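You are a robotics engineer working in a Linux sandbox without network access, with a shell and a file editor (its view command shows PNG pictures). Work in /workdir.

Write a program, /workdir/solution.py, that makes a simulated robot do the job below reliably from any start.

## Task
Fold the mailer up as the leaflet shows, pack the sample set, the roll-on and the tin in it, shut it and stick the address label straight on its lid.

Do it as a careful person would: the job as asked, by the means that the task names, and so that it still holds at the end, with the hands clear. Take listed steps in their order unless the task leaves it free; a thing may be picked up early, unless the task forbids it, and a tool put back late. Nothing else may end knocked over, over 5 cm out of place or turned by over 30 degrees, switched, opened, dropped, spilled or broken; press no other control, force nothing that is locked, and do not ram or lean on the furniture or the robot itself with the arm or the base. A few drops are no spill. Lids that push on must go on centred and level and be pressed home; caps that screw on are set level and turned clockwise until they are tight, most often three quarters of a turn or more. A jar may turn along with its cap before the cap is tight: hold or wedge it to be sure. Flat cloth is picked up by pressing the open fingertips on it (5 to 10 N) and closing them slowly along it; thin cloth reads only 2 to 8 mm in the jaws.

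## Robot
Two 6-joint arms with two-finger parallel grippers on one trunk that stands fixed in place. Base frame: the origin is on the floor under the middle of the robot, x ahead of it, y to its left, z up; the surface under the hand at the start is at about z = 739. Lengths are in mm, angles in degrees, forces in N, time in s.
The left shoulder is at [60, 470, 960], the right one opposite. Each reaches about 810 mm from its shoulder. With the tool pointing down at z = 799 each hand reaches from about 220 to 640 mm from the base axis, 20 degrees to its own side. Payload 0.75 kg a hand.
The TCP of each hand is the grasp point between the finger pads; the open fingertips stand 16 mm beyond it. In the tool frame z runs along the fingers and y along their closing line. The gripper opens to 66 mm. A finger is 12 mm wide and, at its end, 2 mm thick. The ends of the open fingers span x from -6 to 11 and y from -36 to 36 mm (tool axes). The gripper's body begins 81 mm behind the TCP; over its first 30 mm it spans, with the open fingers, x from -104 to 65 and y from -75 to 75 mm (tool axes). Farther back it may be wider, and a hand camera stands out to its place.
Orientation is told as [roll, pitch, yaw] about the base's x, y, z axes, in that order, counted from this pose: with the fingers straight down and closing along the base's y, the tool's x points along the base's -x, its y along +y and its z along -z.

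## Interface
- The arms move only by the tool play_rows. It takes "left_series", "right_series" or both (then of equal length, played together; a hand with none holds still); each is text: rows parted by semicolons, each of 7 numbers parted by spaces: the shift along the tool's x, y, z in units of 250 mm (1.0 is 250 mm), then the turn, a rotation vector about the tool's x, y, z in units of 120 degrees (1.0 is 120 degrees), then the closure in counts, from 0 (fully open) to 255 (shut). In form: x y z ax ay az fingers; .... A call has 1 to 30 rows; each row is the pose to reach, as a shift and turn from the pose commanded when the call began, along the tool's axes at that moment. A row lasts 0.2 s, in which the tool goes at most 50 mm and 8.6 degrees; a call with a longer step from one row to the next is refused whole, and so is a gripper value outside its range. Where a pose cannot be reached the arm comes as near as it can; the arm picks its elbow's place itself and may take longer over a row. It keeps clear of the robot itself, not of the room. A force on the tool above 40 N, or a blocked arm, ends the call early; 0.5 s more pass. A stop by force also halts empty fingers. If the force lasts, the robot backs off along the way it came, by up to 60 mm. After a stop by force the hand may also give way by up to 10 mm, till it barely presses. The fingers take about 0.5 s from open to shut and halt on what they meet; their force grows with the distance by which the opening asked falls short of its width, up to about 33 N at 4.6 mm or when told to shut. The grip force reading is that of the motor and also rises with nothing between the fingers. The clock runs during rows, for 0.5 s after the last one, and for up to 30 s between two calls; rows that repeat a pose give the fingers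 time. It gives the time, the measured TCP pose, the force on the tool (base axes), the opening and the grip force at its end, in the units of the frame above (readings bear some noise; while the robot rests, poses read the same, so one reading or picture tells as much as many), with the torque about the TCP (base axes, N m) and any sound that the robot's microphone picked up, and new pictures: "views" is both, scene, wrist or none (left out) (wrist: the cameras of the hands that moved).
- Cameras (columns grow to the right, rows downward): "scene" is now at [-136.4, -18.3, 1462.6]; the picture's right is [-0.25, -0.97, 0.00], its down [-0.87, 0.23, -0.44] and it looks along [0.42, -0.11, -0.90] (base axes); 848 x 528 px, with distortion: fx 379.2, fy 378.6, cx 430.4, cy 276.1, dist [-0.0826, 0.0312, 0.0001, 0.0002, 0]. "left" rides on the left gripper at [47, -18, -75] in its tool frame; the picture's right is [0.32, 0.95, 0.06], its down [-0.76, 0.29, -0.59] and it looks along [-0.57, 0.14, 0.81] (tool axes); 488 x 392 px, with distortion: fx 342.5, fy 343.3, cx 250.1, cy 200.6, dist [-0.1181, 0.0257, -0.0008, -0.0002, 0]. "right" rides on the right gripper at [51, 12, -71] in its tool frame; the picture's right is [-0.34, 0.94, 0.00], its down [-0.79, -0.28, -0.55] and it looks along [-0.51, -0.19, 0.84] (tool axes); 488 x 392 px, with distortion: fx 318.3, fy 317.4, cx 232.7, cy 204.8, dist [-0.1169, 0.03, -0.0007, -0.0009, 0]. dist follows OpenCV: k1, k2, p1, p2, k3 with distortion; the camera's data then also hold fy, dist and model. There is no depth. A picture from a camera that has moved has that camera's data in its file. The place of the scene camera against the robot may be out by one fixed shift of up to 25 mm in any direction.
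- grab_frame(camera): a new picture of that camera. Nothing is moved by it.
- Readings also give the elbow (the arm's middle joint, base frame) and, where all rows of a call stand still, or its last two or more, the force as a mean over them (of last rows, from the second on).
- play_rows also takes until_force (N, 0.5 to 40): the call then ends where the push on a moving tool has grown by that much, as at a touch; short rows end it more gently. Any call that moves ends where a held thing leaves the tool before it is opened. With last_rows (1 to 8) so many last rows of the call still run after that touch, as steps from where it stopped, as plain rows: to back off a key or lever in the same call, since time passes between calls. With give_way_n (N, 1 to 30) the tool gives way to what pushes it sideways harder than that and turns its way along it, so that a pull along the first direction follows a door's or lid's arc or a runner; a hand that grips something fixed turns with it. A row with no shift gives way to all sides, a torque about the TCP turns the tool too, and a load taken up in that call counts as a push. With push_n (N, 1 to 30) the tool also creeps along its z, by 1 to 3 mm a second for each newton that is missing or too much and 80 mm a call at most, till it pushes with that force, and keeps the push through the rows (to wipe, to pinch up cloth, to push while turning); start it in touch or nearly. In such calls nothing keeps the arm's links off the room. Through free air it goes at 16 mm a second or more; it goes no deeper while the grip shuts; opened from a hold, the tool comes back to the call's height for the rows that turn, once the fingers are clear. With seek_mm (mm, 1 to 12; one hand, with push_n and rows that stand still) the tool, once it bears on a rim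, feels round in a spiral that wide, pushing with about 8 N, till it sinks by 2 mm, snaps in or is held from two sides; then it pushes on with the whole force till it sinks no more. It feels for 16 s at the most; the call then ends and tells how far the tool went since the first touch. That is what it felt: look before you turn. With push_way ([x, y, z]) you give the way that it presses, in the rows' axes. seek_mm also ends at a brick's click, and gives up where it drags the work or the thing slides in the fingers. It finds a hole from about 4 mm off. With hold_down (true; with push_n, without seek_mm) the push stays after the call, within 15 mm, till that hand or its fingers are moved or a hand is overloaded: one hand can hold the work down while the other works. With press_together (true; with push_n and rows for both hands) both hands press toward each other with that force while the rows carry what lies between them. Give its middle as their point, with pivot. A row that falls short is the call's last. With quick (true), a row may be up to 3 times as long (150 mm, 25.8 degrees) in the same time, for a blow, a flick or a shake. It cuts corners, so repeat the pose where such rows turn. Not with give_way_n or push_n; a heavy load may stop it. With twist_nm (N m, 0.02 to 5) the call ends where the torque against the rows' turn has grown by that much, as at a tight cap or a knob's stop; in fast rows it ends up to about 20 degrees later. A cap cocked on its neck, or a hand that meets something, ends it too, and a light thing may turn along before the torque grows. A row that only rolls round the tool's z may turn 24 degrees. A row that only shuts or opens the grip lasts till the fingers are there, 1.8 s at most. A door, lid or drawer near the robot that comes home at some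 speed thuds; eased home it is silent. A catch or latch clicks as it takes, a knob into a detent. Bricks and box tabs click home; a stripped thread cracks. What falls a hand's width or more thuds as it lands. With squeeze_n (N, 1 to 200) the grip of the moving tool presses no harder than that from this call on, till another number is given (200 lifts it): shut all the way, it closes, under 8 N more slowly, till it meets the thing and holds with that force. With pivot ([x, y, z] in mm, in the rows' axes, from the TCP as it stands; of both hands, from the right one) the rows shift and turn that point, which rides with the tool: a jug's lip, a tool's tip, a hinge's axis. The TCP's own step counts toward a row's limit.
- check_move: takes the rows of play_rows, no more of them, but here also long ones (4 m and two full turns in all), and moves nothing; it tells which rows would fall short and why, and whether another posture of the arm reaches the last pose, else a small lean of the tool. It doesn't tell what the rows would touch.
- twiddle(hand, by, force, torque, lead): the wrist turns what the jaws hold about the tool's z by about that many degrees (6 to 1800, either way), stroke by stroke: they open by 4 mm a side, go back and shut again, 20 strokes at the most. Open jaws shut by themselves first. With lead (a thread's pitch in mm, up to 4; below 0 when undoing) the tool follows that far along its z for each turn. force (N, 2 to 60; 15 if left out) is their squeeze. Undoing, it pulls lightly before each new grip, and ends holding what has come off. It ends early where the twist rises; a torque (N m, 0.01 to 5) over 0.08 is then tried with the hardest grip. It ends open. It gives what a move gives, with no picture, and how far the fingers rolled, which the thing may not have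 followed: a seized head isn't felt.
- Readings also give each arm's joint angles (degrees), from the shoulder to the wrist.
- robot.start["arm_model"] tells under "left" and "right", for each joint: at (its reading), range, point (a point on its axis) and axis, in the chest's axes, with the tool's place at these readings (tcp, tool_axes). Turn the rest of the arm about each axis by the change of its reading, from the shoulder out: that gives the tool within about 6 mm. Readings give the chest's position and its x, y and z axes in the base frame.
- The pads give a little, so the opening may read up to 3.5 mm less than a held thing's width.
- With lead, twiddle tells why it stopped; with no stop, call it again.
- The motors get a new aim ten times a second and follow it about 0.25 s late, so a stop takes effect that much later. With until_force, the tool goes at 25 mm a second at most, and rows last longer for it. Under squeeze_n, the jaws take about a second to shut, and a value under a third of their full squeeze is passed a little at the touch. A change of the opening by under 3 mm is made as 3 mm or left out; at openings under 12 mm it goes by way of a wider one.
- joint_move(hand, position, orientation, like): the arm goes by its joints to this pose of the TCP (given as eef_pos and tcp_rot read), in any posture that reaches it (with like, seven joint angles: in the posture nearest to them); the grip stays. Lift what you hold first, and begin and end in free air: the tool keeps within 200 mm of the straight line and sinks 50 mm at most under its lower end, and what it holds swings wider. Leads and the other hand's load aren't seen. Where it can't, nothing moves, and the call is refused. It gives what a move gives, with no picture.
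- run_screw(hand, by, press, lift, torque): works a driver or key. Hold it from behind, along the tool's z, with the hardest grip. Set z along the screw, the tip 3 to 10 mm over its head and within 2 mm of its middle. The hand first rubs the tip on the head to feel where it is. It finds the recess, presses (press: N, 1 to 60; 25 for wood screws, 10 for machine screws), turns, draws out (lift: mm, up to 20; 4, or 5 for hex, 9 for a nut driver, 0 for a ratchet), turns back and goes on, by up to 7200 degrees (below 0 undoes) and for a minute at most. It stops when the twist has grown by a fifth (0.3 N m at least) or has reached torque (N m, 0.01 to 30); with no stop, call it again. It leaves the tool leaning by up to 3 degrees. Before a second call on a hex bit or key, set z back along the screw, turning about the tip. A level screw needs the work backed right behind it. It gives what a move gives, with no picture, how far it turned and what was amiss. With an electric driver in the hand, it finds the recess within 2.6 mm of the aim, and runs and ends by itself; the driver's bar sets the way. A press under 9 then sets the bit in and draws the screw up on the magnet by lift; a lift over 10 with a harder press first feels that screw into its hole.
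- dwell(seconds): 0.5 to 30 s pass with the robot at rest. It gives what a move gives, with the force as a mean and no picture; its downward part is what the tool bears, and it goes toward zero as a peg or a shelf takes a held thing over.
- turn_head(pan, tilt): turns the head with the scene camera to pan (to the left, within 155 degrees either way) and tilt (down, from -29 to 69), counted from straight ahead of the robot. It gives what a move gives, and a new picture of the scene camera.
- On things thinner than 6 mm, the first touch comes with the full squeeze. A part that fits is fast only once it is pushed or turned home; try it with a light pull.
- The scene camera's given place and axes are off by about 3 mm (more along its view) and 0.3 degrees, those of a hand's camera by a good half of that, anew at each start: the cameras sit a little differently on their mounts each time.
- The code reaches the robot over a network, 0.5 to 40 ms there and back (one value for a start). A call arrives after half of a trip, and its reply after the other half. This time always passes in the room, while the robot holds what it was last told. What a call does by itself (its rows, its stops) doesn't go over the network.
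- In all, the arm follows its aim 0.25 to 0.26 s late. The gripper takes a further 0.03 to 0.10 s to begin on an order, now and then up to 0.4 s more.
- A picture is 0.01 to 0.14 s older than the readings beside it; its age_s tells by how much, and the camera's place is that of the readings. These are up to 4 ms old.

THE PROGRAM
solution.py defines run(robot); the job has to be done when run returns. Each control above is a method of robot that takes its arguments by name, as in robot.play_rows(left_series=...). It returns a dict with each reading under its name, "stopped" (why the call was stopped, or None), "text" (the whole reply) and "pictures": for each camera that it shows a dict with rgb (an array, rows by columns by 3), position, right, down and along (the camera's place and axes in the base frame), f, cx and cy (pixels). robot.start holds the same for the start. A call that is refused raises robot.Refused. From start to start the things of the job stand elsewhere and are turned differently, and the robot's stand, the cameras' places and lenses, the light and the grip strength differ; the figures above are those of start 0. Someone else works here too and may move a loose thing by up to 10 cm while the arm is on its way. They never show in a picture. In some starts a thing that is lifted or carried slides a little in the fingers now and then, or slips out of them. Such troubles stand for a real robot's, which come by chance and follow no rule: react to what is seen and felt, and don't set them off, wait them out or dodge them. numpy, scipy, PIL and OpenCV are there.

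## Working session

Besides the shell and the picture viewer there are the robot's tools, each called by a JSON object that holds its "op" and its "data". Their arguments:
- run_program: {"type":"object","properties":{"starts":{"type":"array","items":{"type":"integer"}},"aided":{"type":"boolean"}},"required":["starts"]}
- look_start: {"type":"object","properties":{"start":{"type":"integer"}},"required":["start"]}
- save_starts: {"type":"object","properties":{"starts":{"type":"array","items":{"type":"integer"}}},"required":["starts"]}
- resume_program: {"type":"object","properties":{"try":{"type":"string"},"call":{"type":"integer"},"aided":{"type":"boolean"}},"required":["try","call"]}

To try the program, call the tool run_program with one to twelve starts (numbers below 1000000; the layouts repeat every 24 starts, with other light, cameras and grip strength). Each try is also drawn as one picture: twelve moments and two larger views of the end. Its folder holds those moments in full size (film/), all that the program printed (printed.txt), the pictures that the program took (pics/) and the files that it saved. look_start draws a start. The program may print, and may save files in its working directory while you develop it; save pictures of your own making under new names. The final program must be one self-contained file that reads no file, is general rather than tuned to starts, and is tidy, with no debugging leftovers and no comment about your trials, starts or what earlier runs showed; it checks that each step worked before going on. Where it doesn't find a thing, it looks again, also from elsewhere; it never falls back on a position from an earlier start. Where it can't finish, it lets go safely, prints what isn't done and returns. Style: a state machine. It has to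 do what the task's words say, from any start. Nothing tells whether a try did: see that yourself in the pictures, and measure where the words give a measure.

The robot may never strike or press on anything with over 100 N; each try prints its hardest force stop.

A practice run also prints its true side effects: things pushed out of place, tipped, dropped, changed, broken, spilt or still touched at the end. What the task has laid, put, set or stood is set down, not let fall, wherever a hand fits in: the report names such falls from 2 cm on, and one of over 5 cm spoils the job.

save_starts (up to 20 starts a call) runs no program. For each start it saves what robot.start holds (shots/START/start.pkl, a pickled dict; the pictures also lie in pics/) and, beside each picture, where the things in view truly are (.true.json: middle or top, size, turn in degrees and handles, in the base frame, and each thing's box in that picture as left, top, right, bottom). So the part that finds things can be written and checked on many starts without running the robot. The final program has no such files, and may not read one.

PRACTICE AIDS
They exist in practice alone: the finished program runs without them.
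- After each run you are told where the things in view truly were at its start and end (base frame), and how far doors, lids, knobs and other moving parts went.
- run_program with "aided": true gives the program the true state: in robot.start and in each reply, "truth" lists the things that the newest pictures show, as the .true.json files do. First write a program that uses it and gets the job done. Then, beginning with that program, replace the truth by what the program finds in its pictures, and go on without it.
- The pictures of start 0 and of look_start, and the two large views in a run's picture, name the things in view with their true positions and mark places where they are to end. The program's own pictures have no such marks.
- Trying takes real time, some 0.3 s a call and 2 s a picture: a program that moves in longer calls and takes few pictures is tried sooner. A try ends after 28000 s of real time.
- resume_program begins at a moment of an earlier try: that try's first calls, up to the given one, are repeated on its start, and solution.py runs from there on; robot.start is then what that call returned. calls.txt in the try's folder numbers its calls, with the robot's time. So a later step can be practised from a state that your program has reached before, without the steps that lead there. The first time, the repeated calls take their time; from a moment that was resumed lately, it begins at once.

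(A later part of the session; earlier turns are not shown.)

```bash
cd /workdir; cat dev/src/40_finding.py dev/src/50_eyes.py
```

```text
# ---------------------------------------------------------------- finding things in pictures

class Grid:
    """Points over a part of the table. Rows follow x and columns y."""

    def __init__(self, low, high, step):
        self.low, self.step = vec(*low), step
        self.xy = np.stack(np.meshgrid(*(np.arange(a, b, step) for a, b in zip(low, high)), indexing="ij"), -1)

    def points(self, z=0.0):
        return np.insert(self.xy.astype(float), 2, z, -1)

    def cover(self, polygons):
        mask = np.zeros(self.xy.shape[:2], np.uint8)
        for corners in polygons:
            cells = ((np.asarray(corners)[:, :2] - self.low) / self.step)[:, ::-1]
            cv2.fillConvexPoly(mask, cv2.convexHull(np.clip(cells, -9999, 9999).round().astype(np.int32)), 1)
        return mask


def rectangle(length, width):
    return np.array([(1, 1), (-1, 1), (-1, -1), (1, -1)]) * (length / 2, width / 2)


@dataclass
class Solid:
    """A flat-topped thing: a box, a round tin, or the label on its feeder."""

    size: np.ndarray
    height: float
    rim: Cue
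    foot: Cue = Cue.HIDDEN
    round: bool = False
    place: np.ndarray = field(default_factory=lambda: np.eye(4))

    @property
    def outline(self):
        if self.round:
            return self.size[0] / 2 * np.array([(cos(angle), sin(angle)) for angle in range(0, 360, 10)])
        return rectangle(*self.size)

    def corners(self, z=0.0):
        return apply(self.place, np.insert(self.outline, 2, z, 1))

    def edges(self):
        """Marks along the top's outline, then along the foot's."""
        first = self.corners()
        second = np.roll(first, -1, 0)
        count = 36 // len(first)
        foot = np.concatenate([first + (second - first) * (i + 1) / (count + 1) for i in range(count)])
        along = np.tile((second - first) / np.linalg.norm(second - first, axis=1, keepdims=True), (2 * count, 1))
        return np.concatenate([foot + (0, 0, self.height), foot]), along, np.cross(along, (0, 0, 1))

    def seen_in(self, picture):
        points, _, outward = self.edges()
        near = np.sum((picture.eye - points) * outward, 1) > 0.1 * np.linalg.norm(picture.eye - points, axis=1)
        top = np.arange(len(points)) < len(points) / 2
        return np.zeros_like(points), np.where(top, np.where(near & bool(self.foot), Cue.BRIGHT, self.rim), np.where(near, self.foot, Cue.HIDDEN))

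    def moved(self, place):
        return replace(self, place=place)

    def turned(self, degrees):
        return self.moved(self.place @ spot(0, 0, degrees))

    def varied(self, change):
        return replace(self, place=self.place @ spot(*change[:3]), size=self.size + change[3:5], height=self.height + change[5])


GOODS = {
    "sample set": Solid(vec(85, 52), 16, Cue.SHADE, Cue.DARK),
    "roll-on": Solid(vec(91, 30), 16, Cue.PALE, Cue.GREEN),
    "tin": Solid(vec(49, 49), 16, Cue.BRIGHT, round=True),
}
LABEL = Solid(vec(80, 56), 75.5, Cue.PAPER)
LABEL_GRIP = 29


def solid_candidates(solid, picture, middles, count):
    """The places on a grid at which the picture shows most of the solid's outline."""
    margin = math.ceil(np.linalg.norm(solid.size) / 2 / middles.step)
    grid = Grid(middles.low - margin * middles.step, middles.xy[-1, -1] + (margin + 0.5) * middles.step, middles.step)
    toward_eye = picture.eye[:2] - grid.xy
    levels = [(grid.points(z), cue) for z, cue in ((solid.height, solid.rim), (0, solid.foot)) if cue]
    levels = [(picture.project(points), [picture.project(points + step) for step in grid.step * np.eye(3)[:2]], cue) for points, cue in levels]
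    shown = []
    for angle in range(0, 360, 15):
        responses = [picture.response(cue, px, (by_x - px) * cos(angle) + (by_y - px) * sin(angle)) for px, (by_x, by_y), cue in levels]
        response = np.where(toward_eye @ (cos(angle), sin(angle)) > 0, responses[-1], responses[0])
        shown.append(np.clip(response, -0.5, 1))
    rows, columns = middles.xy.shape[:2]
    yaws = [0] if solid.round else range(-90, 90, 5)
    scores = np.zeros((len(yaws), rows, columns), np.float32)
    for score, yaw in zip(scores, yaws):
        points, _, outward = solid.moved(spot(0, 0, yaw)).edges()
        for (i, j), direction in zip((points[points[:, 2] == 0, :2] / grid.step).round().astype(int) + margin, outward):
            score += shown[round(heading(direction) / 15) % len(shown)][i:i + rows, j:j + columns]
    best, candidates = scores.max(0), []
    for _ in range(count):
        cell = np.unravel_index(best.argmax(), best.shape)
        candidates.append(solid.moved(spot(*middles.xy[cell], yaws[scores[(slice(None), *cell)].argmax()])))
        best[np.linalg.norm(middles.xy - middles.xy[cell], axis=-1) < min(15, rows * middles.step / 8)] = 0
    return candidates


def fit_solid(solid, picture):
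    """Fits a solid to the picture. Its support is the less for clutter round it, and for colours of other things on it."""
    pixel = np.linalg.norm(solid.place[:3, 3] - picture.eye) / picture.K[0, 0]
    reaches = [max(2, round(millimetres / pixel)) for millimetres in (5, 4, 2.5, 2)]
    fit = fit_edges(solid.varied, [5, 5, 5, *(0.03 * solid.size), 0.5], [picture], reaches)
    points, _, outward = fit.shape.edges()
    outermost = (np.sum((picture.eye - points) * outward, 1) > 0) == (np.arange(len(points)) >= len(points) / 2)
    around = picture.project(points + outward * (4 + 2 * pixel))[outermost]
    within = picture.project(points - outward * (1 + pixel))[outermost]
    foreign = picture.card | (picture.green > 0.12 * picture.level) & (solid.foot != Cue.GREEN)
    clutter, stain = np.mean(picture.at(picture.busy, around)), np.mean(picture.at(foreign, within) - picture.at(foreign, around))
    return replace(fit, support=fit.support * (1 - 0.5 * clutter) * np.interp(stain, (0.15, 0.5), (1, 0.7)))


def find_solid(solid, picture, grid):
    """The best fit of a solid within a part of the table."""
    return max((fit_solid(candidate, picture) for candidate in solid_candidates(solid, picture, grid, 6)), key=lambda fit: fit.support)


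def fit_held_label(label, pinch, picture):
    """Fits the label's shift, turn, droop and height against the place where it is pinched."""
    def build(change):
        droop = pose((0, 0, change[4]), turn("y", 6 + change[3]))
        return replace(label, height=0, place=pinch @ spot(*change[:3]) @ droop @ spot(LABEL_GRIP, 0))

    def fitted(guess):
        fit = fit_edges(lambda change: build(guess + change), [5, 5, 6, 3, 1.5], [picture], (14, 10, 6, 4, 3))
        return replace(fit, values=guess + fit.values)

    guesses = [vec(0, shift, yaw, 0, 0) for shift in (0, -8, 8) for yaw in (0, -12, 12, -24, 24)]
    return max(map(fitted, guesses), key=lambda fit: fit.support)


def match_outline(mailer, picture, yaws, reach):
    """Shifts and turns the mailer over the table till it best covers the card in the picture."""
    span, step = 440, 4
    middle = apply(mailer.place, (110, 0, 0))[:2]
    points = Grid(middle - span - reach, middle + span + reach - 1, step).points()
    px = picture.project(points)
    near = (picture.eye[2] / np.linalg.norm(points - picture.eye, axis=-1)) ** 2 * ((points - picture.eye) @ picture.T[:3, 2] > 20)
    votes = np.float32((2 * picture.at(picture.card, px) - 1) * (1 - picture.at(picture.dark, px)) * picture.holds(px) * near)
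    matches = []
    for yaw in yaws:
        turned = mailer.moved(mailer.place @ spot(0, 0, yaw))
        shadows = [picture.eye + (corners - picture.eye) * picture.eye[2] / np.maximum(picture.eye[2] - corners[:, 2:], 1)
                   for corners in turned.corners()]
        cover = np.float32(Grid(middle - span, middle + span - 1, step).cover(shadows))
        _, score, _, cell = cv2.minMaxLoc(cv2.matchTemplate(votes, cover, cv2.TM_CCORR))
        matches.append((score, turned.moved(spot(*(vec(*cell)[::-1] * step - reach)) @ turned.place)))
    return max(matches, key=lambda match: match[0])[1]


def find_line(picture, middle, direction, length, offsets):
    """The clearest straight edge on the table near this direction, as a frame whose x runs along it, and its clarity."""
    lines = []
    for yaw in np.arange(direction - 10, direction + 10, 0.25):
        frame = spot(*middle, yaw)
        points = apply(frame, Grid((-length / 2, offsets[0]), (length / 2, offsets[1]), 2).points())
        px = picture.project(points)
        response = picture.response(Cue.BRIGHT, px, picture.project(points + 3 * frame[:3, 1]) - px)
        response = np.clip(response, -0.3, 0.3) * (picture.at(picture.blocked | picture.card, px) == 0)
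        clarity = np.mean([np.abs(part.mean(0)) for part in np.array_split(response, 8)], 0)
        lines.append((frame @ spot(0, offsets[0] + 2 * clarity.argmax()), clarity.max()))
    return max(lines, key=lambda line: line[1])


def fit_mailer(mailer, pictures, loose=(), reaches=(6, 4, 3, 2, 2)):
    """Fits the mailer's place, its front and back wall and the loose folds to the pictures."""
    names = list({"front wall": 0, "back wall": 0, "lid": 0, **dict.fromkeys(loose)})

    def build(change):
        return mailer.moved(mailer.place @ spot(*change[:3])).folded({name: mailer.folds[name] + more for name, more in zip(names, change[3:])})

    return fit_edges(build, [8, 8, 4] + [6 if name in loose else 1.5 for name in names], pictures, reaches)


def sweep_fold(mailer, pictures, name):
    """The mailer with this fold at the angle that the pictures bear out best."""
    def score(angle, slack):
        return likeness(mailer.folded({name: angle}), pictures, slack) - min(4, 0.15 * abs(angle - mailer.folds[name]))

    def refined(angle):
        return angle + fit_edges(lambda change: mailer.folded({name: angle + change[0]}), [4], pictures, (4, 2)).values[0]

    angles = np.arange(-20 if "ear" in name else 0, 121, 4)
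    scores = np.pad([score(angle, 2.2) for angle in angles], 1, constant_values=-np.inf)
    peaks = np.flatnonzero((scores[1:-1] >= scores[:-2]) & (scores[1:-1] >= scores[2:]))
    candidates = [mailer.folds[name], *angles[peaks[np.argsort(-scores[peaks + 1])[:3]]]]
    return mailer.folded({name: max(map(refined, candidates), key=lambda angle: score(angle, 1.5))})


def aim_camera(picture, blank):
    """Turns a hand's camera about the wrist till the card that its picture shows lies roughly on the blank."""
    grid, wrist = Grid((-200, -700), (900, 700), 3), pose((0, 0, -100))
    cover = grid.cover(blank.corners())
    px = 10 * np.argwhere(picture.blocked[::10, ::10] == 0)[:, ::-1]
    px = px[picture.rays(px) @ picture.T[2, :3] < -0.35]
    rays, votes = picture.rays(px), 2 * picture.at(picture.card, px) - 1

    def overlap(T):
        points = T[:2, 3] - rays @ T[:2, :3].T * (T[2, 3] / (rays @ T[2, :3]))[:, None]
        return votes @ map_coordinates(cover, ((points - grid.low) / grid.step).T, order=0)

    turns = itertools.product(steps(-10, 10, 1.25), steps(-10, 10, 1.25), steps(-9, 9, 3))
    picture.T = max((picture.T @ wrist @ pose(axes=from_rotvec(swing)) @ inverse(wrist) for swing in turns), key=overlap)


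def fit_camera(picture, blank, spread, reaches):
    """Puts the picture's camera where the blank shows it to be. A seventh value of the spread lets the blank turn."""
    given = picture.T
    fit = fit_edges(lambda change: blank.moved(given @ inverse(nudged(given, change)) @ blank.place @ spot(0, 0, sum(change[6:]))),
                    spread, [picture], reaches)
    picture.T = nudged(given, fit.values)
    return fit


def calibrate(arm, sights):
    """Sets the arm's joint offsets, footing and camera mount from where its camera was seen to be. Gives the misfit."""
    offsets, footing, camera, middle = arm.offsets, arm.footing, arm.camera, spot(350, 0)
    spread = np.r_[[2.0] * 6, 15, 15, 15, 0.15, 0.15, 0.3, 1.5, 1.5, 2, 0.2, 0.2, 0.2]
    floor = np.diag([0.3, 0.3, 0.3, 0.1, 0.1, 0.1]) ** 2
    weights = [np.linalg.cholesky(np.linalg.inv(2 * np.linalg.inv(information + 1e-4 * np.eye(6)) + floor)).T for _, _, information in sights]

    def misfits(change):
        arm.offsets = offsets + change[:6]
        arm.footing = nudged(middle, change[6:]) @ inverse(middle) @ footing
        arm.camera = nudged(camera, change[12:])
        errors = [inverse(seen) @ arm.pose_at(q) @ arm.camera for q, seen, _ in sights]
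        return np.concatenate([W @ np.r_[error[:3, 3], rotvec(error[:3, :3])] for W, error in zip(weights, errors)] + [change / spread])

    remaining = misfits(least_squares(misfits, np.zeros(len(spread)), loss="soft_l1", f_scale=2, x_scale=spread).x)
    arm.aim = Way(arm.pose, arm.aim.opening)
    return np.median(np.abs(remaining))


def track_mailer(mailer, pictures, loose):
    """The fit of the mailer to the pictures, the last of which is the scene camera's. The loose folds may be at any angle."""
    def settled(guess):
        fit = fit_mailer(guess, pictures)
        guess = fit.shape
        for name in loose:
            guess = sweep_fold(guess, pictures, name)
        return fit_mailer(guess, pictures, loose, (3, 2, 2)) if loose else fit

    fit = settled(mailer)
    elsewhere = match_outline(fit.shape, pictures[-1], range(-45, 46, 3), 160)
    if np.any(np.greater(gap(elsewhere.place, fit.shape.place), (6, 4))):
        fit = max(fit, settled(fit_mailer(mailer.moved(elsewhere.place), pictures[-1:]).shape), key=lambda fit: likeness(fit.shape, pictures, 1.5))
    return fit


def coverage(mailer, picture):
    """Grows with the card in the picture that the mailer covers, and falls with all else that it covers."""
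    step = max(2, round(6 * picture.K[0, 0] / np.linalg.norm(picture.eye - mailer.place[:3, 3])))
    px = step * np.argwhere(picture.blocked[::step, ::step] == 0)[:, ::-1]
    outline = picture.project(mailer.edges()[0])
    px = px[np.all((px > outline.min(0)) & (px < outline.max(0)), 1)]
    covered = np.isfinite(mailer.first_hit(picture.eye, apply(picture.T, picture.rays(px)))) if len(px) else []
    return np.sum(2 * picture.at(picture.card, px[covered]) - 1)


def likeness(mailer, pictures, slack):
    return agreement(mailer, pictures, slack) + 0.2 * sum(coverage(mailer, picture) for picture in pictures)
# ---------------------------------------------------------------- keeping track of things

GOODS_AREA = Grid((160, -200), (700, 440), 2.5)
LABEL_AREA = Grid((270, -620), (670, -170), 2.5)
FAIR_SUPPORT, GOOD_SUPPORT = 0.52, 0.62
HEAD_POSES = ((0, 55), (-12, 60), (12, 50))
# The left hand's spin and place, from where it looks over the table.
LOOKOUTS = ((0, 330, 440), (180, 400, 270), (150, 360, 190), (0, 340, 220))
# The left hand's spin, lean and heading of lean, the point of the blank that its camera looks at, and the distance.
CALIBRATION_VIEWS = (
    (0, 28, 90, 60, 130, 300), (0, 0, 0, 120, 110, 230), (0, 52, 90, 90, 90, 270), (-45, 45, 70, 150, 100, 240),
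    (-90, 50, 90, 60, 110, 240), (-90, 20, 60, 120, 110, 200), (-90, 0, 0, 60, 150, 200), (90, 25, 90, 60, 60, 260),
    (180, 25, 90, 20, 160, 220), (180, 50, 90, 40, 100, 260), (180, 25, 180, 120, 110, 240))


def aloft(side, axes, x=340, y=300):
    return Way(pose((x, SIDES[side] * y, 240), axes), FULL_OPENING)


class Eyes:
    """What the cameras have shown of the mailer, the goods, the label and the table."""

    def __init__(self, rig):
        self.rig = rig
        self.scene = pose((0, 0, -ROUGH_TABLE_HEIGHT))
        self.mailer = Mailer(spot(320, 0))
        self.goods, self.packed = {}, {}
        self.label = self.table_edge = self.leaflet = None

    def picture(self, camera):
        arm = self.rig.arms.get(camera)
        if arm:
            self.rig.wait(0.5)
        picture = Picture(self.rig.call("grab_frame", camera=camera)["pictures"][camera])
        picture.T = arm.pose @ arm.camera if arm else self.scene @ picture.T
        return picture

    def clear_view(self, side):
        self.rig.swing(side, [aloft(side, attitude(), 330, 440)])

    def find_blank(self):
        """Finds the flat mailer, and by it where the scene camera is over the table."""
        for pan, tilt in HEAD_POSES:
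            self.rig.call("turn_head", pan=pan, tilt=tilt)
            picture = self.picture("scene")
            given = picture.T
            blank = match_outline(Mailer(spot(320, 0)), picture, range(-60, 61, 4), 320)
            fit = fit_camera(picture, blank, [20, 20, 20, 0.25, 0.25, 0.25, 4], (8, 6, 4, 3, 2, 2))
            if fit.support > 0.5:
                self.scene = picture.T @ inverse(given) @ self.scene
                self.mailer = blank.moved(blank.place @ spot(0, 0, fit.values[6]))
                return
        raise Trouble("the flat mailer is not seen")

    def sight_blank(self, side):
        """Looks at the blank from many postures of an arm. Gives the joint angles and camera poses."""
        arm, s, sights = self.rig.arms[side], SIDES[side], []
        for spin, lean, toward, u, v, distance in CALIBRATION_VIEWS:
            axes = attitude(s * spin, lean, s * toward)
            position = apply(self.mailer.place, (u, s * v, 0)) - axes @ (distance * vec(-sin(21), 0, cos(21)) + arm.camera[:3, 3])
            least_height = LABEL.height + 45 - (hand_points(FULL_OPENING) @ axes[2]).min()
            way = Way(pose(np.maximum(position, (290, -999, least_height)), axes), FULL_OPENING)
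            try:
                if arm.room(arm.q, [arm.aim, way]) < 5:
                    self.rig.move(side, aloft(side, arm.aim.pose[:3, :3]))
                    self.rig.swing(side, [aloft(side, axes), way])
                self.rig.move(side, way)
            except Trouble:
                continue
            picture = self.picture(side)
            aim_camera(picture, self.mailer)
            for reaches in ((20, 14, 10, 6), (5, 4, 3)):
                fit = fit_camera(picture, self.mailer, [20, 20, 20, 4, 4, 4], reaches)
            if fit.support > 0.45:
                sights.append((arm.q, picture.T, fit.information))
        self.rig.move(side, aloft(side, arm.aim.pose[:3, :3]))
        self.clear_view(side)
        return sights

    def calibrate_arms(self):
        """Measures both arms against the blank, then lays the table's frame as near to the base frame as they allow."""
        arms = self.rig.arms.values()
        for arm in arms:
            sights = self.sight_blank(arm.side)
            check(len(sights) >= 6 and calibrate(arm, sights) < 0.8, f"the {arm.side} camera's views of the blank do not agree")
        shift = spot(*-np.mean([apply(arm.footing, (350, 0, ROUGH_TABLE_HEIGHT))[:2] - (350, 0) for arm in arms], 0))
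        self.scene, self.mailer = shift @ self.scene, self.mailer.moved(shift @ self.mailer.place)
        for arm in arms:
            arm.footing, arm.aim = shift @ arm.footing, arm.aim.carried(shift)
        measured = self.mailer.place
        check(gap(self.observe().place, measured)[0] < 3, "the blank has moved while the arms were measured against it")

    def search(self, solid, picture, grid, support=FAIR_SUPPORT):
        best = find_solid(solid, picture, grid)
        return best.shape if best.support > support else None

    def search_near(self, solid, picture, reach):
        """Finds a solid near where it is thought to be, and keeps it the same way round."""
        middle, yaw = solid.place[:2, 3], heading(solid.place[:3, 0])
        found = self.search(solid, picture, Grid(middle - reach, middle + reach + 1, 2))
        if not found:
            return None
        return found.moved(spot(*found.place[:2, 3], yaw + (not solid.round) * wrap(heading(found.place[:3, 0]) - yaw, 180)))

    def seek(self, name, solid, grid, side, *taken):
        """Finds a solid in the pictures taken or with the scene camera. Till it is plain to see, a free hand goes round and looks."""
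        def pictures():
            yield from taken
            yield self.picture("scene")
            for spin, x, y in LOOKOUTS:
                self.rig.swing(side, [aloft(side, attitude(SIDES[side] * spin), x, y)])
                yield from map(self.picture, ("scene", side))

        fits = []
        for picture in pictures():
            fits.append(find_solid(solid, picture, grid))
            if fits[-1].support > GOOD_SUPPORT:
                break
        best = max(fits, key=lambda fit: fit.support)
        check(best.support > FAIR_SUPPORT, f"the {name} is not seen")
        return best.shape

    def find_label(self):
        self.clear_view("right")
        self.label = self.seek("label", LABEL, LABEL_AREA, "right")

    def survey_table(self):
        self.goods = {name: self.seek(name, solid, GOODS_AREA, "left") for name, solid in GOODS.items()}
        self.find_label()
        picture = self.picture("scene")
        x, y, _ = np.concatenate([*self.mailer.corners(), *(solid.corners() for solid in self.goods.values())]).max(0)
        edge, clarity = find_line(picture, (450, 0), 0, 400, (y - 20, 500))
        self.table_edge = edge if clarity > 0.19 else spot(450, y + 10)
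        foot, clarity = find_line(picture, (0, -40), -90, 300, (x - 20, 740))
        self.leaflet = foot if clarity > 0.19 else spot(x + 15, 0, -90)

    def review_goods(self):
        """Looks whether any of the goods on the table lies elsewhere by now."""
        picture = self.picture("scene")
        for name, solid in self.goods.items():
            if not self.search_near(solid, picture, 12):
                self.goods[name] = self.search(solid, picture, GOODS_AREA, GOOD_SUPPORT) or solid

    def note_packed(self):
        """What has slipped from the fingers into the mailer counts as packed."""
        for name, solid in list(self.goods.items()):
            place = inverse(self.mailer.place) @ solid.place
            if np.all(np.abs(place[:2, 3]) < (56, 86)):
                self.packed[name] = self.goods.pop(name).moved(place)

    def look_inside(self):
        """Measures with the left hand's camera where the packed goods lie on the mailer's floor."""
        place = self.observe("left").place
        picture = self.picture("left")
        picture.T = pose((0, 0, -CARD)) @ picture.T
        for name, solid in self.packed.items():
            found = self.search_near(solid.moved(place @ solid.place), picture, 22)
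            self.packed[name] = found.moved(inverse(place) @ found.place) if found else solid

    def expect(self, folds):
        self.mailer = self.mailer.folded(folds)

    def observe(self, side=None, *loose):
        """Looks at the mailer with the scene camera and one hand's. The loose folds may be at any angle."""
        pictures = [self.picture(camera) for camera in (side, "scene") if camera]
        fit = track_mailer(self.mailer, pictures, loose)
        check(fit.support > 0.25, "the mailer is not recognised")
        self.mailer = fit.shape
        return self.mailer

    def obstacles(self):
        """Boxes (frame, low and high corner) round the robot's deck, the leaflet, the mailer's panels and the goods."""
        boxes = {"deck": (self.rig.arms["left"].footing, (0, -600, 0), DECK_CORNER),
                 "leaflet": (self.leaflet @ pose(axes=turn("x", -20)), (-600, 0, -50), (600, 200, 400))}
        for frame, (name, panel) in zip(self.mailer.frames, PANELS.items()):
            boxes[name] = (frame, (*panel.outline.min(0), 0), (*panel.outline.max(0), CARD))
        for name, solid in self.goods.items():
            boxes[name] = (solid.place, (*5 - solid.size / 2, 0), (*solid.size / 2 - 5, solid.height))
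        return boxes
```

```bash
cd /workdir; cat dev/src/70_carrying.py
```

```text
# ---------------------------------------------------------------- the goods and the label

TABLE = Grid((190, -200), (700, 460), 4)
GOODS_SQUEEZE = 12
PACKING_RAKES = (15, 21, 9)
PARKING_RAKES = (20, 10, 30, 0, 40, -15)
PACKING_WIDTH = 152
PACKING_MIDDLE = 1
PACKING_TILT = 15
LABEL_SPOT = (2, -17)
LID_HEIGHT = 72


def room_around(polygons):
    """How far (mm) each cell of the table is from the nearest of these outlines."""
    return np.minimum(cv2.distanceTransform(1 - TABLE.cover(polygons), cv2.DIST_L2, 5) * TABLE.step, 99)


def room_for(solid, yaw, room):
    """The least room under the solid, for each cell of the table on which it might be set."""
    footprint = Grid((-64, -64), (65, 65), TABLE.step).cover([solid.moved(spot(0, 0, yaw)).corners()])
    return cv2.erode(np.float32(room), footprint)


def unwound(place):
    """The heading of a place, counted within the range through which the left wrist can roll."""
    return wrap(heading(place[:3, 0]) + 30) - 30


def lies_about(solid, place):
    """Whether a solid lies as near to a place as it could be put."""
    distance, angle = gap(solid.place, place)
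    return distance < 10 and (solid.round or abs(wrap(angle, 180)) < 12)


def overstep(solid):
    """How far (mm) one of the packed goods juts into the room that the lid's wings and tuck flap need."""
    u, v, _ = solid.corners().T
    return max(np.abs(v).max() - 83, -u.min() - 52)


def swept(outlines, *places):
    """The outlines at many stages of a slide through these places."""
    return [apply(blend(a, b, t), np.insert(outline, 2, 0, 1))
            for a, b in zip(places, places[1:]) for t in np.linspace(0, 1, 12) for outline in outlines]


class Carrying(Hands):
    """The left hand's work with the goods."""

    def plan_parking(self, needed, wanted):
        """The moves that get all goods out of the room that is needed now and, if they can, out of that wanted later."""
        points, needed, wanted = TABLE.points(), room_around(needed), room_around(wanted)
        to_leaflet = -15 - apply(inverse(self.eyes.leaflet), points)[..., 1]
        awkward = (np.interp(points[..., 0], (266, 274, 500, 540), (9000, 70, 20, 0)) + 9000 * (to_leaflet < 36)
                   + np.interp(apply(inverse(self.eyes.table_edge), points)[..., 1], (-50, -33, -29), (0, 30, 9000)))

        def in_the_way(solid):
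            under = TABLE.cover([solid.corners()]) > 0
            return 9000 * (needed[under].min(initial=99) < 7) + 1500 * (wanted[under].min(initial=99) < 7)

        def spots(solid, others):
            room = np.minimum.reduce([needed, room_around(other.corners() for other in others) - 4, to_leaflet])
            for yaw, least_x in ((90, 0), (125, 305), (130, 592)):
                reach = np.linalg.norm(TABLE.xy + 60 * vec(cos(yaw), sin(yaw)) - self.arms["left"].shoulder, axis=-1)
                cost = (100 + awkward + 9000 * (points[..., 0] < least_x) + np.interp(reach, (450, 560, 572, 580), (0, 80, 300, 9000))
                        + np.interp(room_for(solid, yaw, room), (0, 7, 14, 30), (9000, 900, 30, 0))
                        + np.interp(room_for(solid, yaw, wanted), (8, 14), (1500, 0)))
                if cost.min() < 9000:
                    yield cost.min(), spot(*TABLE.xy.reshape(-1, 2)[cost.argmin()], yaw)

        def plans(waiting, parked):
            yield sum(map(in_the_way, waiting.values())), []
            for name, solid in waiting.items():
                rest = {key: other for key, other in waiting.items() if key != name}
                for cost, place in spots(solid, [*rest.values(), *parked]):
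                    more, moves = cheapest(plans(rest, [*parked, solid.moved(place)]))
                    yield cost + more, moves if lies_about(solid, place) else [(name, place), *moves]

        return cheapest(plans(self.eyes.goods, []))[1]

    def clearance(self, way, *but):
        """How far (mm) the hand stays from the things round it."""
        gaps = []
        for name, (frame, low, high) in self.eyes.obstacles().items():
            points = apply(inverse(frame) @ way.pose, hand_points(way.opening))
            gaps.append(99 if name in but else np.linalg.norm(points - np.clip(points, low, high), axis=1).min())
        return min(gaps)

    def grasp(self, solid, rake):
        axes = attitude() @ turn("y", rake)
        return fingertip_at((0, 0, 3 + 6 * abs(sin(rake))), axes, min(solid.size[1] + 16, FULL_OPENING)).carried(solid.place)

    def viewpoint(self, way):
        """Back from a way and tipped, so that the hand's camera sees all that will lie between the fingers."""
        return Way(way.pose @ pose((0, 0, -160), turn("y", 12)) @ pose((0, 0, 75)), FULL_OPENING)

    def turning(self, solid, place, rake, point):
        """The ways that turn a grasped solid, at a point in the air, till it lies as at this place."""
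        return [self.grasp(solid.moved(pose(point, turn("z", yaw))), rake) for yaw in np.linspace(unwound(solid.place), unwound(place), 3)]

    def choose_grasp(self, name, solid, rakes, onward):
        """The hand's yaw against the solid, and its rake, with which it can be taken and carried along the onward ways."""
        arm, options = self.arms["left"], []
        yaws = itertools.product(range(0, 360, 20), [0]) if solid.round else itertools.product((0, 180), (0, -10, 10))
        for (yaw, skew), (rank, rake) in itertools.product(yaws, enumerate(rakes)):
            turned = solid.turned(yaw + skew)
            way = self.grasp(turned, rake)
            clearance = min(self.clearance(way, name), self.clearance(self.viewpoint(way), name))
            if clearance > 4 and arm.angles_for(way.pose, vec(30, 50, 70, 0, 50, 30 + unwound(turned.place)))[1] < 1:
                ways = [self.viewpoint(way), way, *onward(turned, rake)]
                turning = sum(gap(a.pose, b.pose)[1] for a, b in zip(ways, ways[1:]))
                options.append((rank + abs(skew) + turning / 60 - min(clearance, 15), (yaw + skew, rake), ways))
        options.sort(key=lambda option: option[0])
        return next((choice for _, choice, ways in options if self.can_come_over(*ways)), None)

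    def can_come_over(self, way, *then):
        return self.arms["left"].can_follow([self.station("left", way), self.round_lid("left", way), way, *then])

    def come_over(self, way, *then):
        """Takes the hand from its station to a way, round the mailer's upright lid."""
        self.prepare("left", self.round_lid("left", way), way, *then)
        self.rig.move("left", self.round_lid("left", way), way)

    def look_closely(self, name):
        """Finds one of the goods with the left hand's camera, or else from elsewhere. Tells if it lay as expected."""
        expected, picture = self.eyes.goods[name], self.eyes.picture("left")
        found = self.eyes.search_near(expected, picture, 40)
        if not found:
            self.leave("left", self.round_lid("left", self.arms["left"].aim))
        self.eyes.goods[name] = found or self.eyes.seek(name, expected, GOODS_AREA, "left", picture)
        return found

    def draw_nearer(self, name, rakes, onward):
        """Slides one of the goods with the fingertips to where it can be grasped, and gives that grasp."""
        solid, arm = self.eyes.goods[name], self.arms["left"]
        start = solid.place[:3, 3]
        low = [corners for corners in self.mailer.corners() if corners[:, 2].min() < 20]
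        room = room_around(low + [other.corners() for key, other in self.eyes.goods.items() if key != name])
        toward = heading(arm.shoulder - start[:2])

        def suits(goal, distance):
            stops = [solid.moved(blend(solid.place, goal, 1 + miss / distance)) for miss in (-12, 0)]
            return (room[TABLE.cover(swept([solid.outline], solid.place, goal)[4:]) > 0].min(initial=99) > 2
                    and apply(inverse(self.eyes.table_edge), goal[:3, 3])[1] < -35
                    and all(self.choose_grasp(name, stop, rakes, onward) for stop in stops))

        def touches(goal):
            """The fingertips on its middle or, where that is too near the robot's deck, on its far end."""
            far_end = max(apply(solid.place, np.outer((-1, 1), (solid.size[0] / 2 - 12, 0, 0))), key=lambda end: end[0])
            for point in np.add((start - 9 * unit(goal[:3, 3] - start), far_end), (0, 0, solid.height + 2)):
                attitudes = [self.reaching("left", point, spin, veer) for spin, veer in ((toward + 180, 0), (90, -30), (-90, -30), (180, 0))]
                attitudes += [attitude(way + spin, lean, way) for lean in (30, 50, 62) for way in (0, 45, 75, 95) for spin in (0, -90, 180)]
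                yield from (fingertip_at(point, axes) for axes in attitudes)

        def slides():
            for distance, swerve in itertools.product(range(30, 181, 25), (0, -25, 25, -50, 50, -90, 90, -135, 135, 180)):
                goal = spot(distance * cos(toward + swerve), distance * sin(toward + swerve)) @ solid.place
                for way in touches(goal) if suits(goal, distance) else ():
                    there = way.carried(goal @ inverse(solid.place))
                    ways = [way.raised(110), way, there, there.raised(60)]
                    if min(self.clearance(way, name) for way in ways) > 6 and self.can_come_over(*ways):
                        yield goal, ways

        goal, ways = next(slides(), (None, None))
        check(ways, f"the {name} lies where it cannot be grasped")
        self.come_over(*ways)
        self.touch_down({"left": ways[1]}, 6)
        self.drag(["left"], solid.place, goal)
        self.eyes.goods[name] = solid.moved(goal)
        self.leave("left", arm.aim.raised(5), arm.aim.raised(60), self.round_lid("left", arm.aim.raised(60)))
        return self.choose_grasp(name, self.eyes.goods[name], rakes, onward)

    def pick_up(self, name, rakes, onward):
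        """Shuts the fingers on one of the goods. Gives the ways from there on."""
        arm, choice = self.arms["left"], self.choose_grasp(name, self.eyes.goods[name], rakes, onward)
        yaw, rake = choice or self.draw_nearer(name, rakes, onward)
        expected = self.eyes.goods[name]
        way = self.grasp(expected.turned(yaw), rake)
        self.come_over(self.viewpoint(way), way, *onward(expected.turned(yaw), rake))
        seen = self.look_closely(name)
        check(seen and gap(seen.place, expected.place)[0] < 25, f"the {name} does not lie where it was")
        way = self.grasp(seen.turned(yaw), rake)
        path = [way.opened(0) for way in (way, *onward(seen.turned(yaw), rake))]
        check(self.clearance(way, name) > 2 and arm.room(arm.q, [arm.aim, *path]) > 1, f"the {name} needs another grasp")
        self.rig.move("left", way.raised(30))
        self.rig.move("left", way.raised(8), way, speed=60)
        check(arm.lag[2] < 6, f"the fingers do not pass the {name}")
        self.rig.move("left", path[0], squeeze_n=GOODS_SQUEEZE)
        self.rig.wait(1)
        check(abs(arm.opening - seen.size[1]) < 7, f"the {name} is not between the fingers")
        return path

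    def carry(self, name, path):
        """Carries what the fingers hold to the end of a path and lets go. If the hand is stopped, it sets it back."""
        arm, solid = self.arms["left"], self.eyes.goods[name]
        width, arm.hold = arm.opening, Hold.GOODS
        for reached, way in enumerate(path[1:]):
            try:
                self.rig.move("left", way, speed=120 if reached < len(path) - 3 else 50)
                check(arm.opening > width / 2, f"the {name} has slipped out of the fingers")
            except Trouble:
                arm.hold = None
                self.rig.move("left", *[Way(arm.pose)] * 5)
                if arm.opening > width / 2:
                    self.rig.move("left", *path[reached::-1], speed=60)
                self.eyes.goods[name] = solid.moved(pose((*arm.pose[:2, 3], 0), solid.place[:3, :3]))
                raise
        arm.hold = None
        self.rig.move("left", path[-1].opened(width + 5.5), squeeze_n=FULL_SQUEEZE)

    def park(self, name, place):
        def onward(solid, rake):
            there = self.grasp(solid.moved(place), rake)
            middle = np.clip((solid.place + place)[:2, 3] / 2, (380, 0), (470, 400))
            return [self.grasp(solid, rake).raised(30), *self.turning(solid, place, rake, (*middle, 30)), *map(there.raised, (30, 8, -1))]

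        self.carry(name, self.pick_up(name, PARKING_RAKES, onward))
        self.eyes.goods[name] = self.eyes.goods[name].moved(place)
        way = self.arms["left"].aim
        self.rig.move("left", way.raised(30), self.viewpoint(way))
        if self.look_closely(name):
            self.leave("left", self.round_lid("left", self.viewpoint(way)))

    def next_lane(self, width):
        """Where in the mailer the next of the goods is let go. Beside a wall it is tilted, to keep the hand off that wall."""
        spans = sorted((solid.corners()[:, 1].min(), solid.corners()[:, 1].max()) for solid in self.eyes.packed.values())
        bounds = [-PACKING_WIDTH / 2, *itertools.chain(*spans), PACKING_WIDTH / 2]
        low, high = max(zip(bounds[::2], bounds[1::2]), key=lambda free: free[1] - free[0])
        if high - low < width + 11:
            return pose((0, 0, CARD + max(solid.height for solid in self.eyes.packed.values())), turn("z", 180))
        middle = max(high - width / 2, low + width / 2, key=abs) if len(self.eyes.goods) > 1 else (low + high) / 2
        side, tilt = np.sign(middle), np.interp(abs(middle) + width / 2, (54, PACKING_WIDTH / 2), (0, PACKING_TILT))
        return pose((PACKING_MIDDLE, middle - side * width / 2, CARD), turn("x", side * tilt)) @ spot(0, side * width / 2, 180)

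    def pack(self, name):
        lane = self.next_lane(self.eyes.goods[name].size[1])

        def onward(solid, rake):
            place, lifted = self.mailer.place @ lane, self.grasp(solid, rake).raised(30)
            there, beside = self.grasp(solid.moved(place), rake), apply(self.mailer.place, (-50, 222, 125))
            return [lifted, lifted.shifted((0, max(0, beside[1] - solid.place[1, 3]), 95)), *self.turning(solid, place, rake, beside),
                    there.shifted((-8, 0, 100)), *map(there.raised, (85, 8, -1))]

        self.carry(name, self.pick_up(name, PACKING_RAKES, onward))
        self.eyes.packed[name] = self.eyes.goods.pop(name).moved(spot(*lane[:2, 3]))
        self.rig.move("left", *map(self.arms["left"].aim.raised, (25, 90)))
        self.look_inside()

    def overlooking(self):
        return self.tip((-15, 35, 195), attitude(180) @ turn("y", 24), FULL_OPENING)

    def look_inside(self):
        self.rig.move("left", self.overlooking())
        self.eyes.look_inside()
        self.leave("left", self.overlooking())

    def draw_inward(self, name):
        """While one hand holds the mailer, the other's fingertips slide one of the packed goods off the walls."""
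        solid = self.eyes.packed[name]
        (u, v), yaw, limit = solid.place[:2, 3], heading(solid.place[:3, 0]), (PACKING_WIDTH - solid.size[1]) / 2 - 5
        side = "left" if v > 0 else "right"
        goal = spot(PACKING_MIDDLE, np.clip(v, -limit, limit), yaw - (not solid.round) * np.clip(wrap(yaw, 180), -10, 10))
        axes = turn("x", SIDES[side] * np.interp(abs(v), (50, 70), (0, 10))) @ attitude(180) @ turn("y", PACKING_RAKES[0])
        way = self.tip((np.clip(u, -8, 4), np.clip(v, -72, 72), CARD + solid.height + 2), axes)
        beside = way.shifted((-40, SIDES[side] * 150, 110))
        self.hold_wall_top(OTHER[side])
        self.prepare(side, beside, way.raised(110), way)
        self.rig.move(side, beside)
        self.touch_down({side: way}, 6)
        self.drag([side], self.mailer.place @ solid.place, self.mailer.place @ goal)
        self.eyes.packed[name] = solid.moved(goal)
        self.leave(side, *map(self.arms[side].aim.raised, (5, 110)), beside)
        self.release(OTHER[side])
        self.prepare("left", self.overlooking())
        self.look_inside()


class Labelling(Hands):
    """Takes the label off its feeder and sticks it on the lid."""

    laid = False

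    def laying(self, u, z, opening=0.0):
        return self.tip((LABEL_SPOT[0] + u, LABEL_SPOT[1], z), attitude(-90, 62, 180), opening)

    def dabbing(self, u):
        return self.tip((LABEL_SPOT[0] + u, LABEL_SPOT[1], LID_HEIGHT + 1), attitude(-90, 30, 90))

    def peel(self):
        def at_label(x, z, opening=0.0):
            return fingertip_at((x, 0, self.eyes.label.height + z), attitude(-90, 65, 180), opening).carried(self.eyes.label.place)

        self.prepare("right", at_label(-65, 50, FULL_OPENING), at_label(-55, 3), at_label(-LABEL_GRIP, 0))
        self.rig.move("right", at_label(-65, 50, FULL_OPENING))
        seen = self.eyes.search_near(self.eyes.label, self.eyes.picture("right"), 30)
        check(seen, "the label is no longer where it was")
        self.eyes.label = self.eyes.label.moved(blend(self.eyes.label.place, seen.place, 0.5))
        self.rig.move("right", at_label(-55, 30, 24), at_label(-55, 4, 24), at_label(-LABEL_GRIP, 3, 24), speed=80)
        self.rig.move("right", *(at_label(-LABEL_GRIP, 4, opening) for opening in (12, 6, 0, 0)))
        self.arms["right"].hold = Hold.LABEL
        self.rig.move("right", at_label(-39, 6), at_label(-49, 20), speed=30)
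        self.rig.move("right", at_label(-55, 70), speed=50)

    def inspect_label(self):
        """Looks at the label in the right hand with the left hand's camera. Gives how it is shifted and turned in the fingers."""
        arm = self.arms["right"]
        pinch = arm.pose @ pose((0, 0, FINGERTIP), attitude(-90, 90, 180).T)
        fit = fit_held_label(self.eyes.label, pinch, self.eyes.picture("left"))
        if fit.support < 0.5:
            arm.hold = None
            raise Trouble("the label is not in the fingers")
        return spot(*fit.values[:3])

    def stick(self):
        """The right hand lays the label on the lid, and lets go once the left hand has pressed the far end on."""
        arm, keys = self.arms["right"], ((-20, 150), (-20, 128), (-20, 115), (-23, 98), (-26, 88), (-28, 79))
        down = [self.laying(*key) for key in keys]
        self.prepare("left", self.dabbing(25).withdrawn(105), self.dabbing(25))
        self.rig.move("left", self.dabbing(25).withdrawn(105))
        self.eyes.observe("left")
        if arm.room(arm.q, [arm.aim, *down]) < 2:
            self.rig.swing("right", [self.station("right", down[0]), *down])
        self.rig.move("right", *(self.laying(*key) for key in keys[:2]))
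        pinch = self.mailer.place @ spot(LABEL_SPOT[0] - LABEL_GRIP, LABEL_SPOT[1])
        correction = pinch @ inverse(self.inspect_label()) @ inverse(pinch)

        def laying(*key):
            return self.laying(*key).carried(correction)

        self.rig.move("right", *(laying(*key) for key in keys[1:]), speed=30)
        self.dab(25)
        self.rig.move("right", laying(-28, 80, 6), laying(-28, 82, 14), laying(-28, 82, 14))
        arm.hold, self.laid = None, True
        self.rig.move("right", laying(-45, 82, 14), speed=20)
        self.leave("right", laying(-45, 150, 14))
        self.rig.move("left", self.arms["left"].aim.raised(12))

    def smooth(self):
        """Presses the laid label on along its length. Gives where it lies on the mailer."""
        above = self.dabbing(0).withdrawn(110)
        if gap(self.arms["left"].pose, above.pose)[0] > 150:
            self.prepare("left", above, self.dabbing(0))
            self.rig.move("left", above)
        for u in (0, -27):
            self.dab(u)
            self.rig.move("left", self.dabbing(u).raised(12))
        self.rig.move("left", above)
        self.eyes.observe("left", "lid")
        expected = replace(self.eyes.label, place=self.mailer.place @ spot(*LABEL_SPOT), height=LID_HEIGHT)
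        seen = self.eyes.search_near(expected, self.eyes.picture("left"), 40)
        self.leave("left", above)
        seen = seen or self.eyes.search_near(expected, self.eyes.picture("scene"), 40)
        check(seen, "the label is not seen on the lid")
        return inverse(self.mailer.place) @ seen.place

    def dab(self, u):
        way = self.dabbing(u)
        self.rig.move("left", way.raised(11), way.raised(3), way, way.pushing((0, 0, -5)), speed=80)
```

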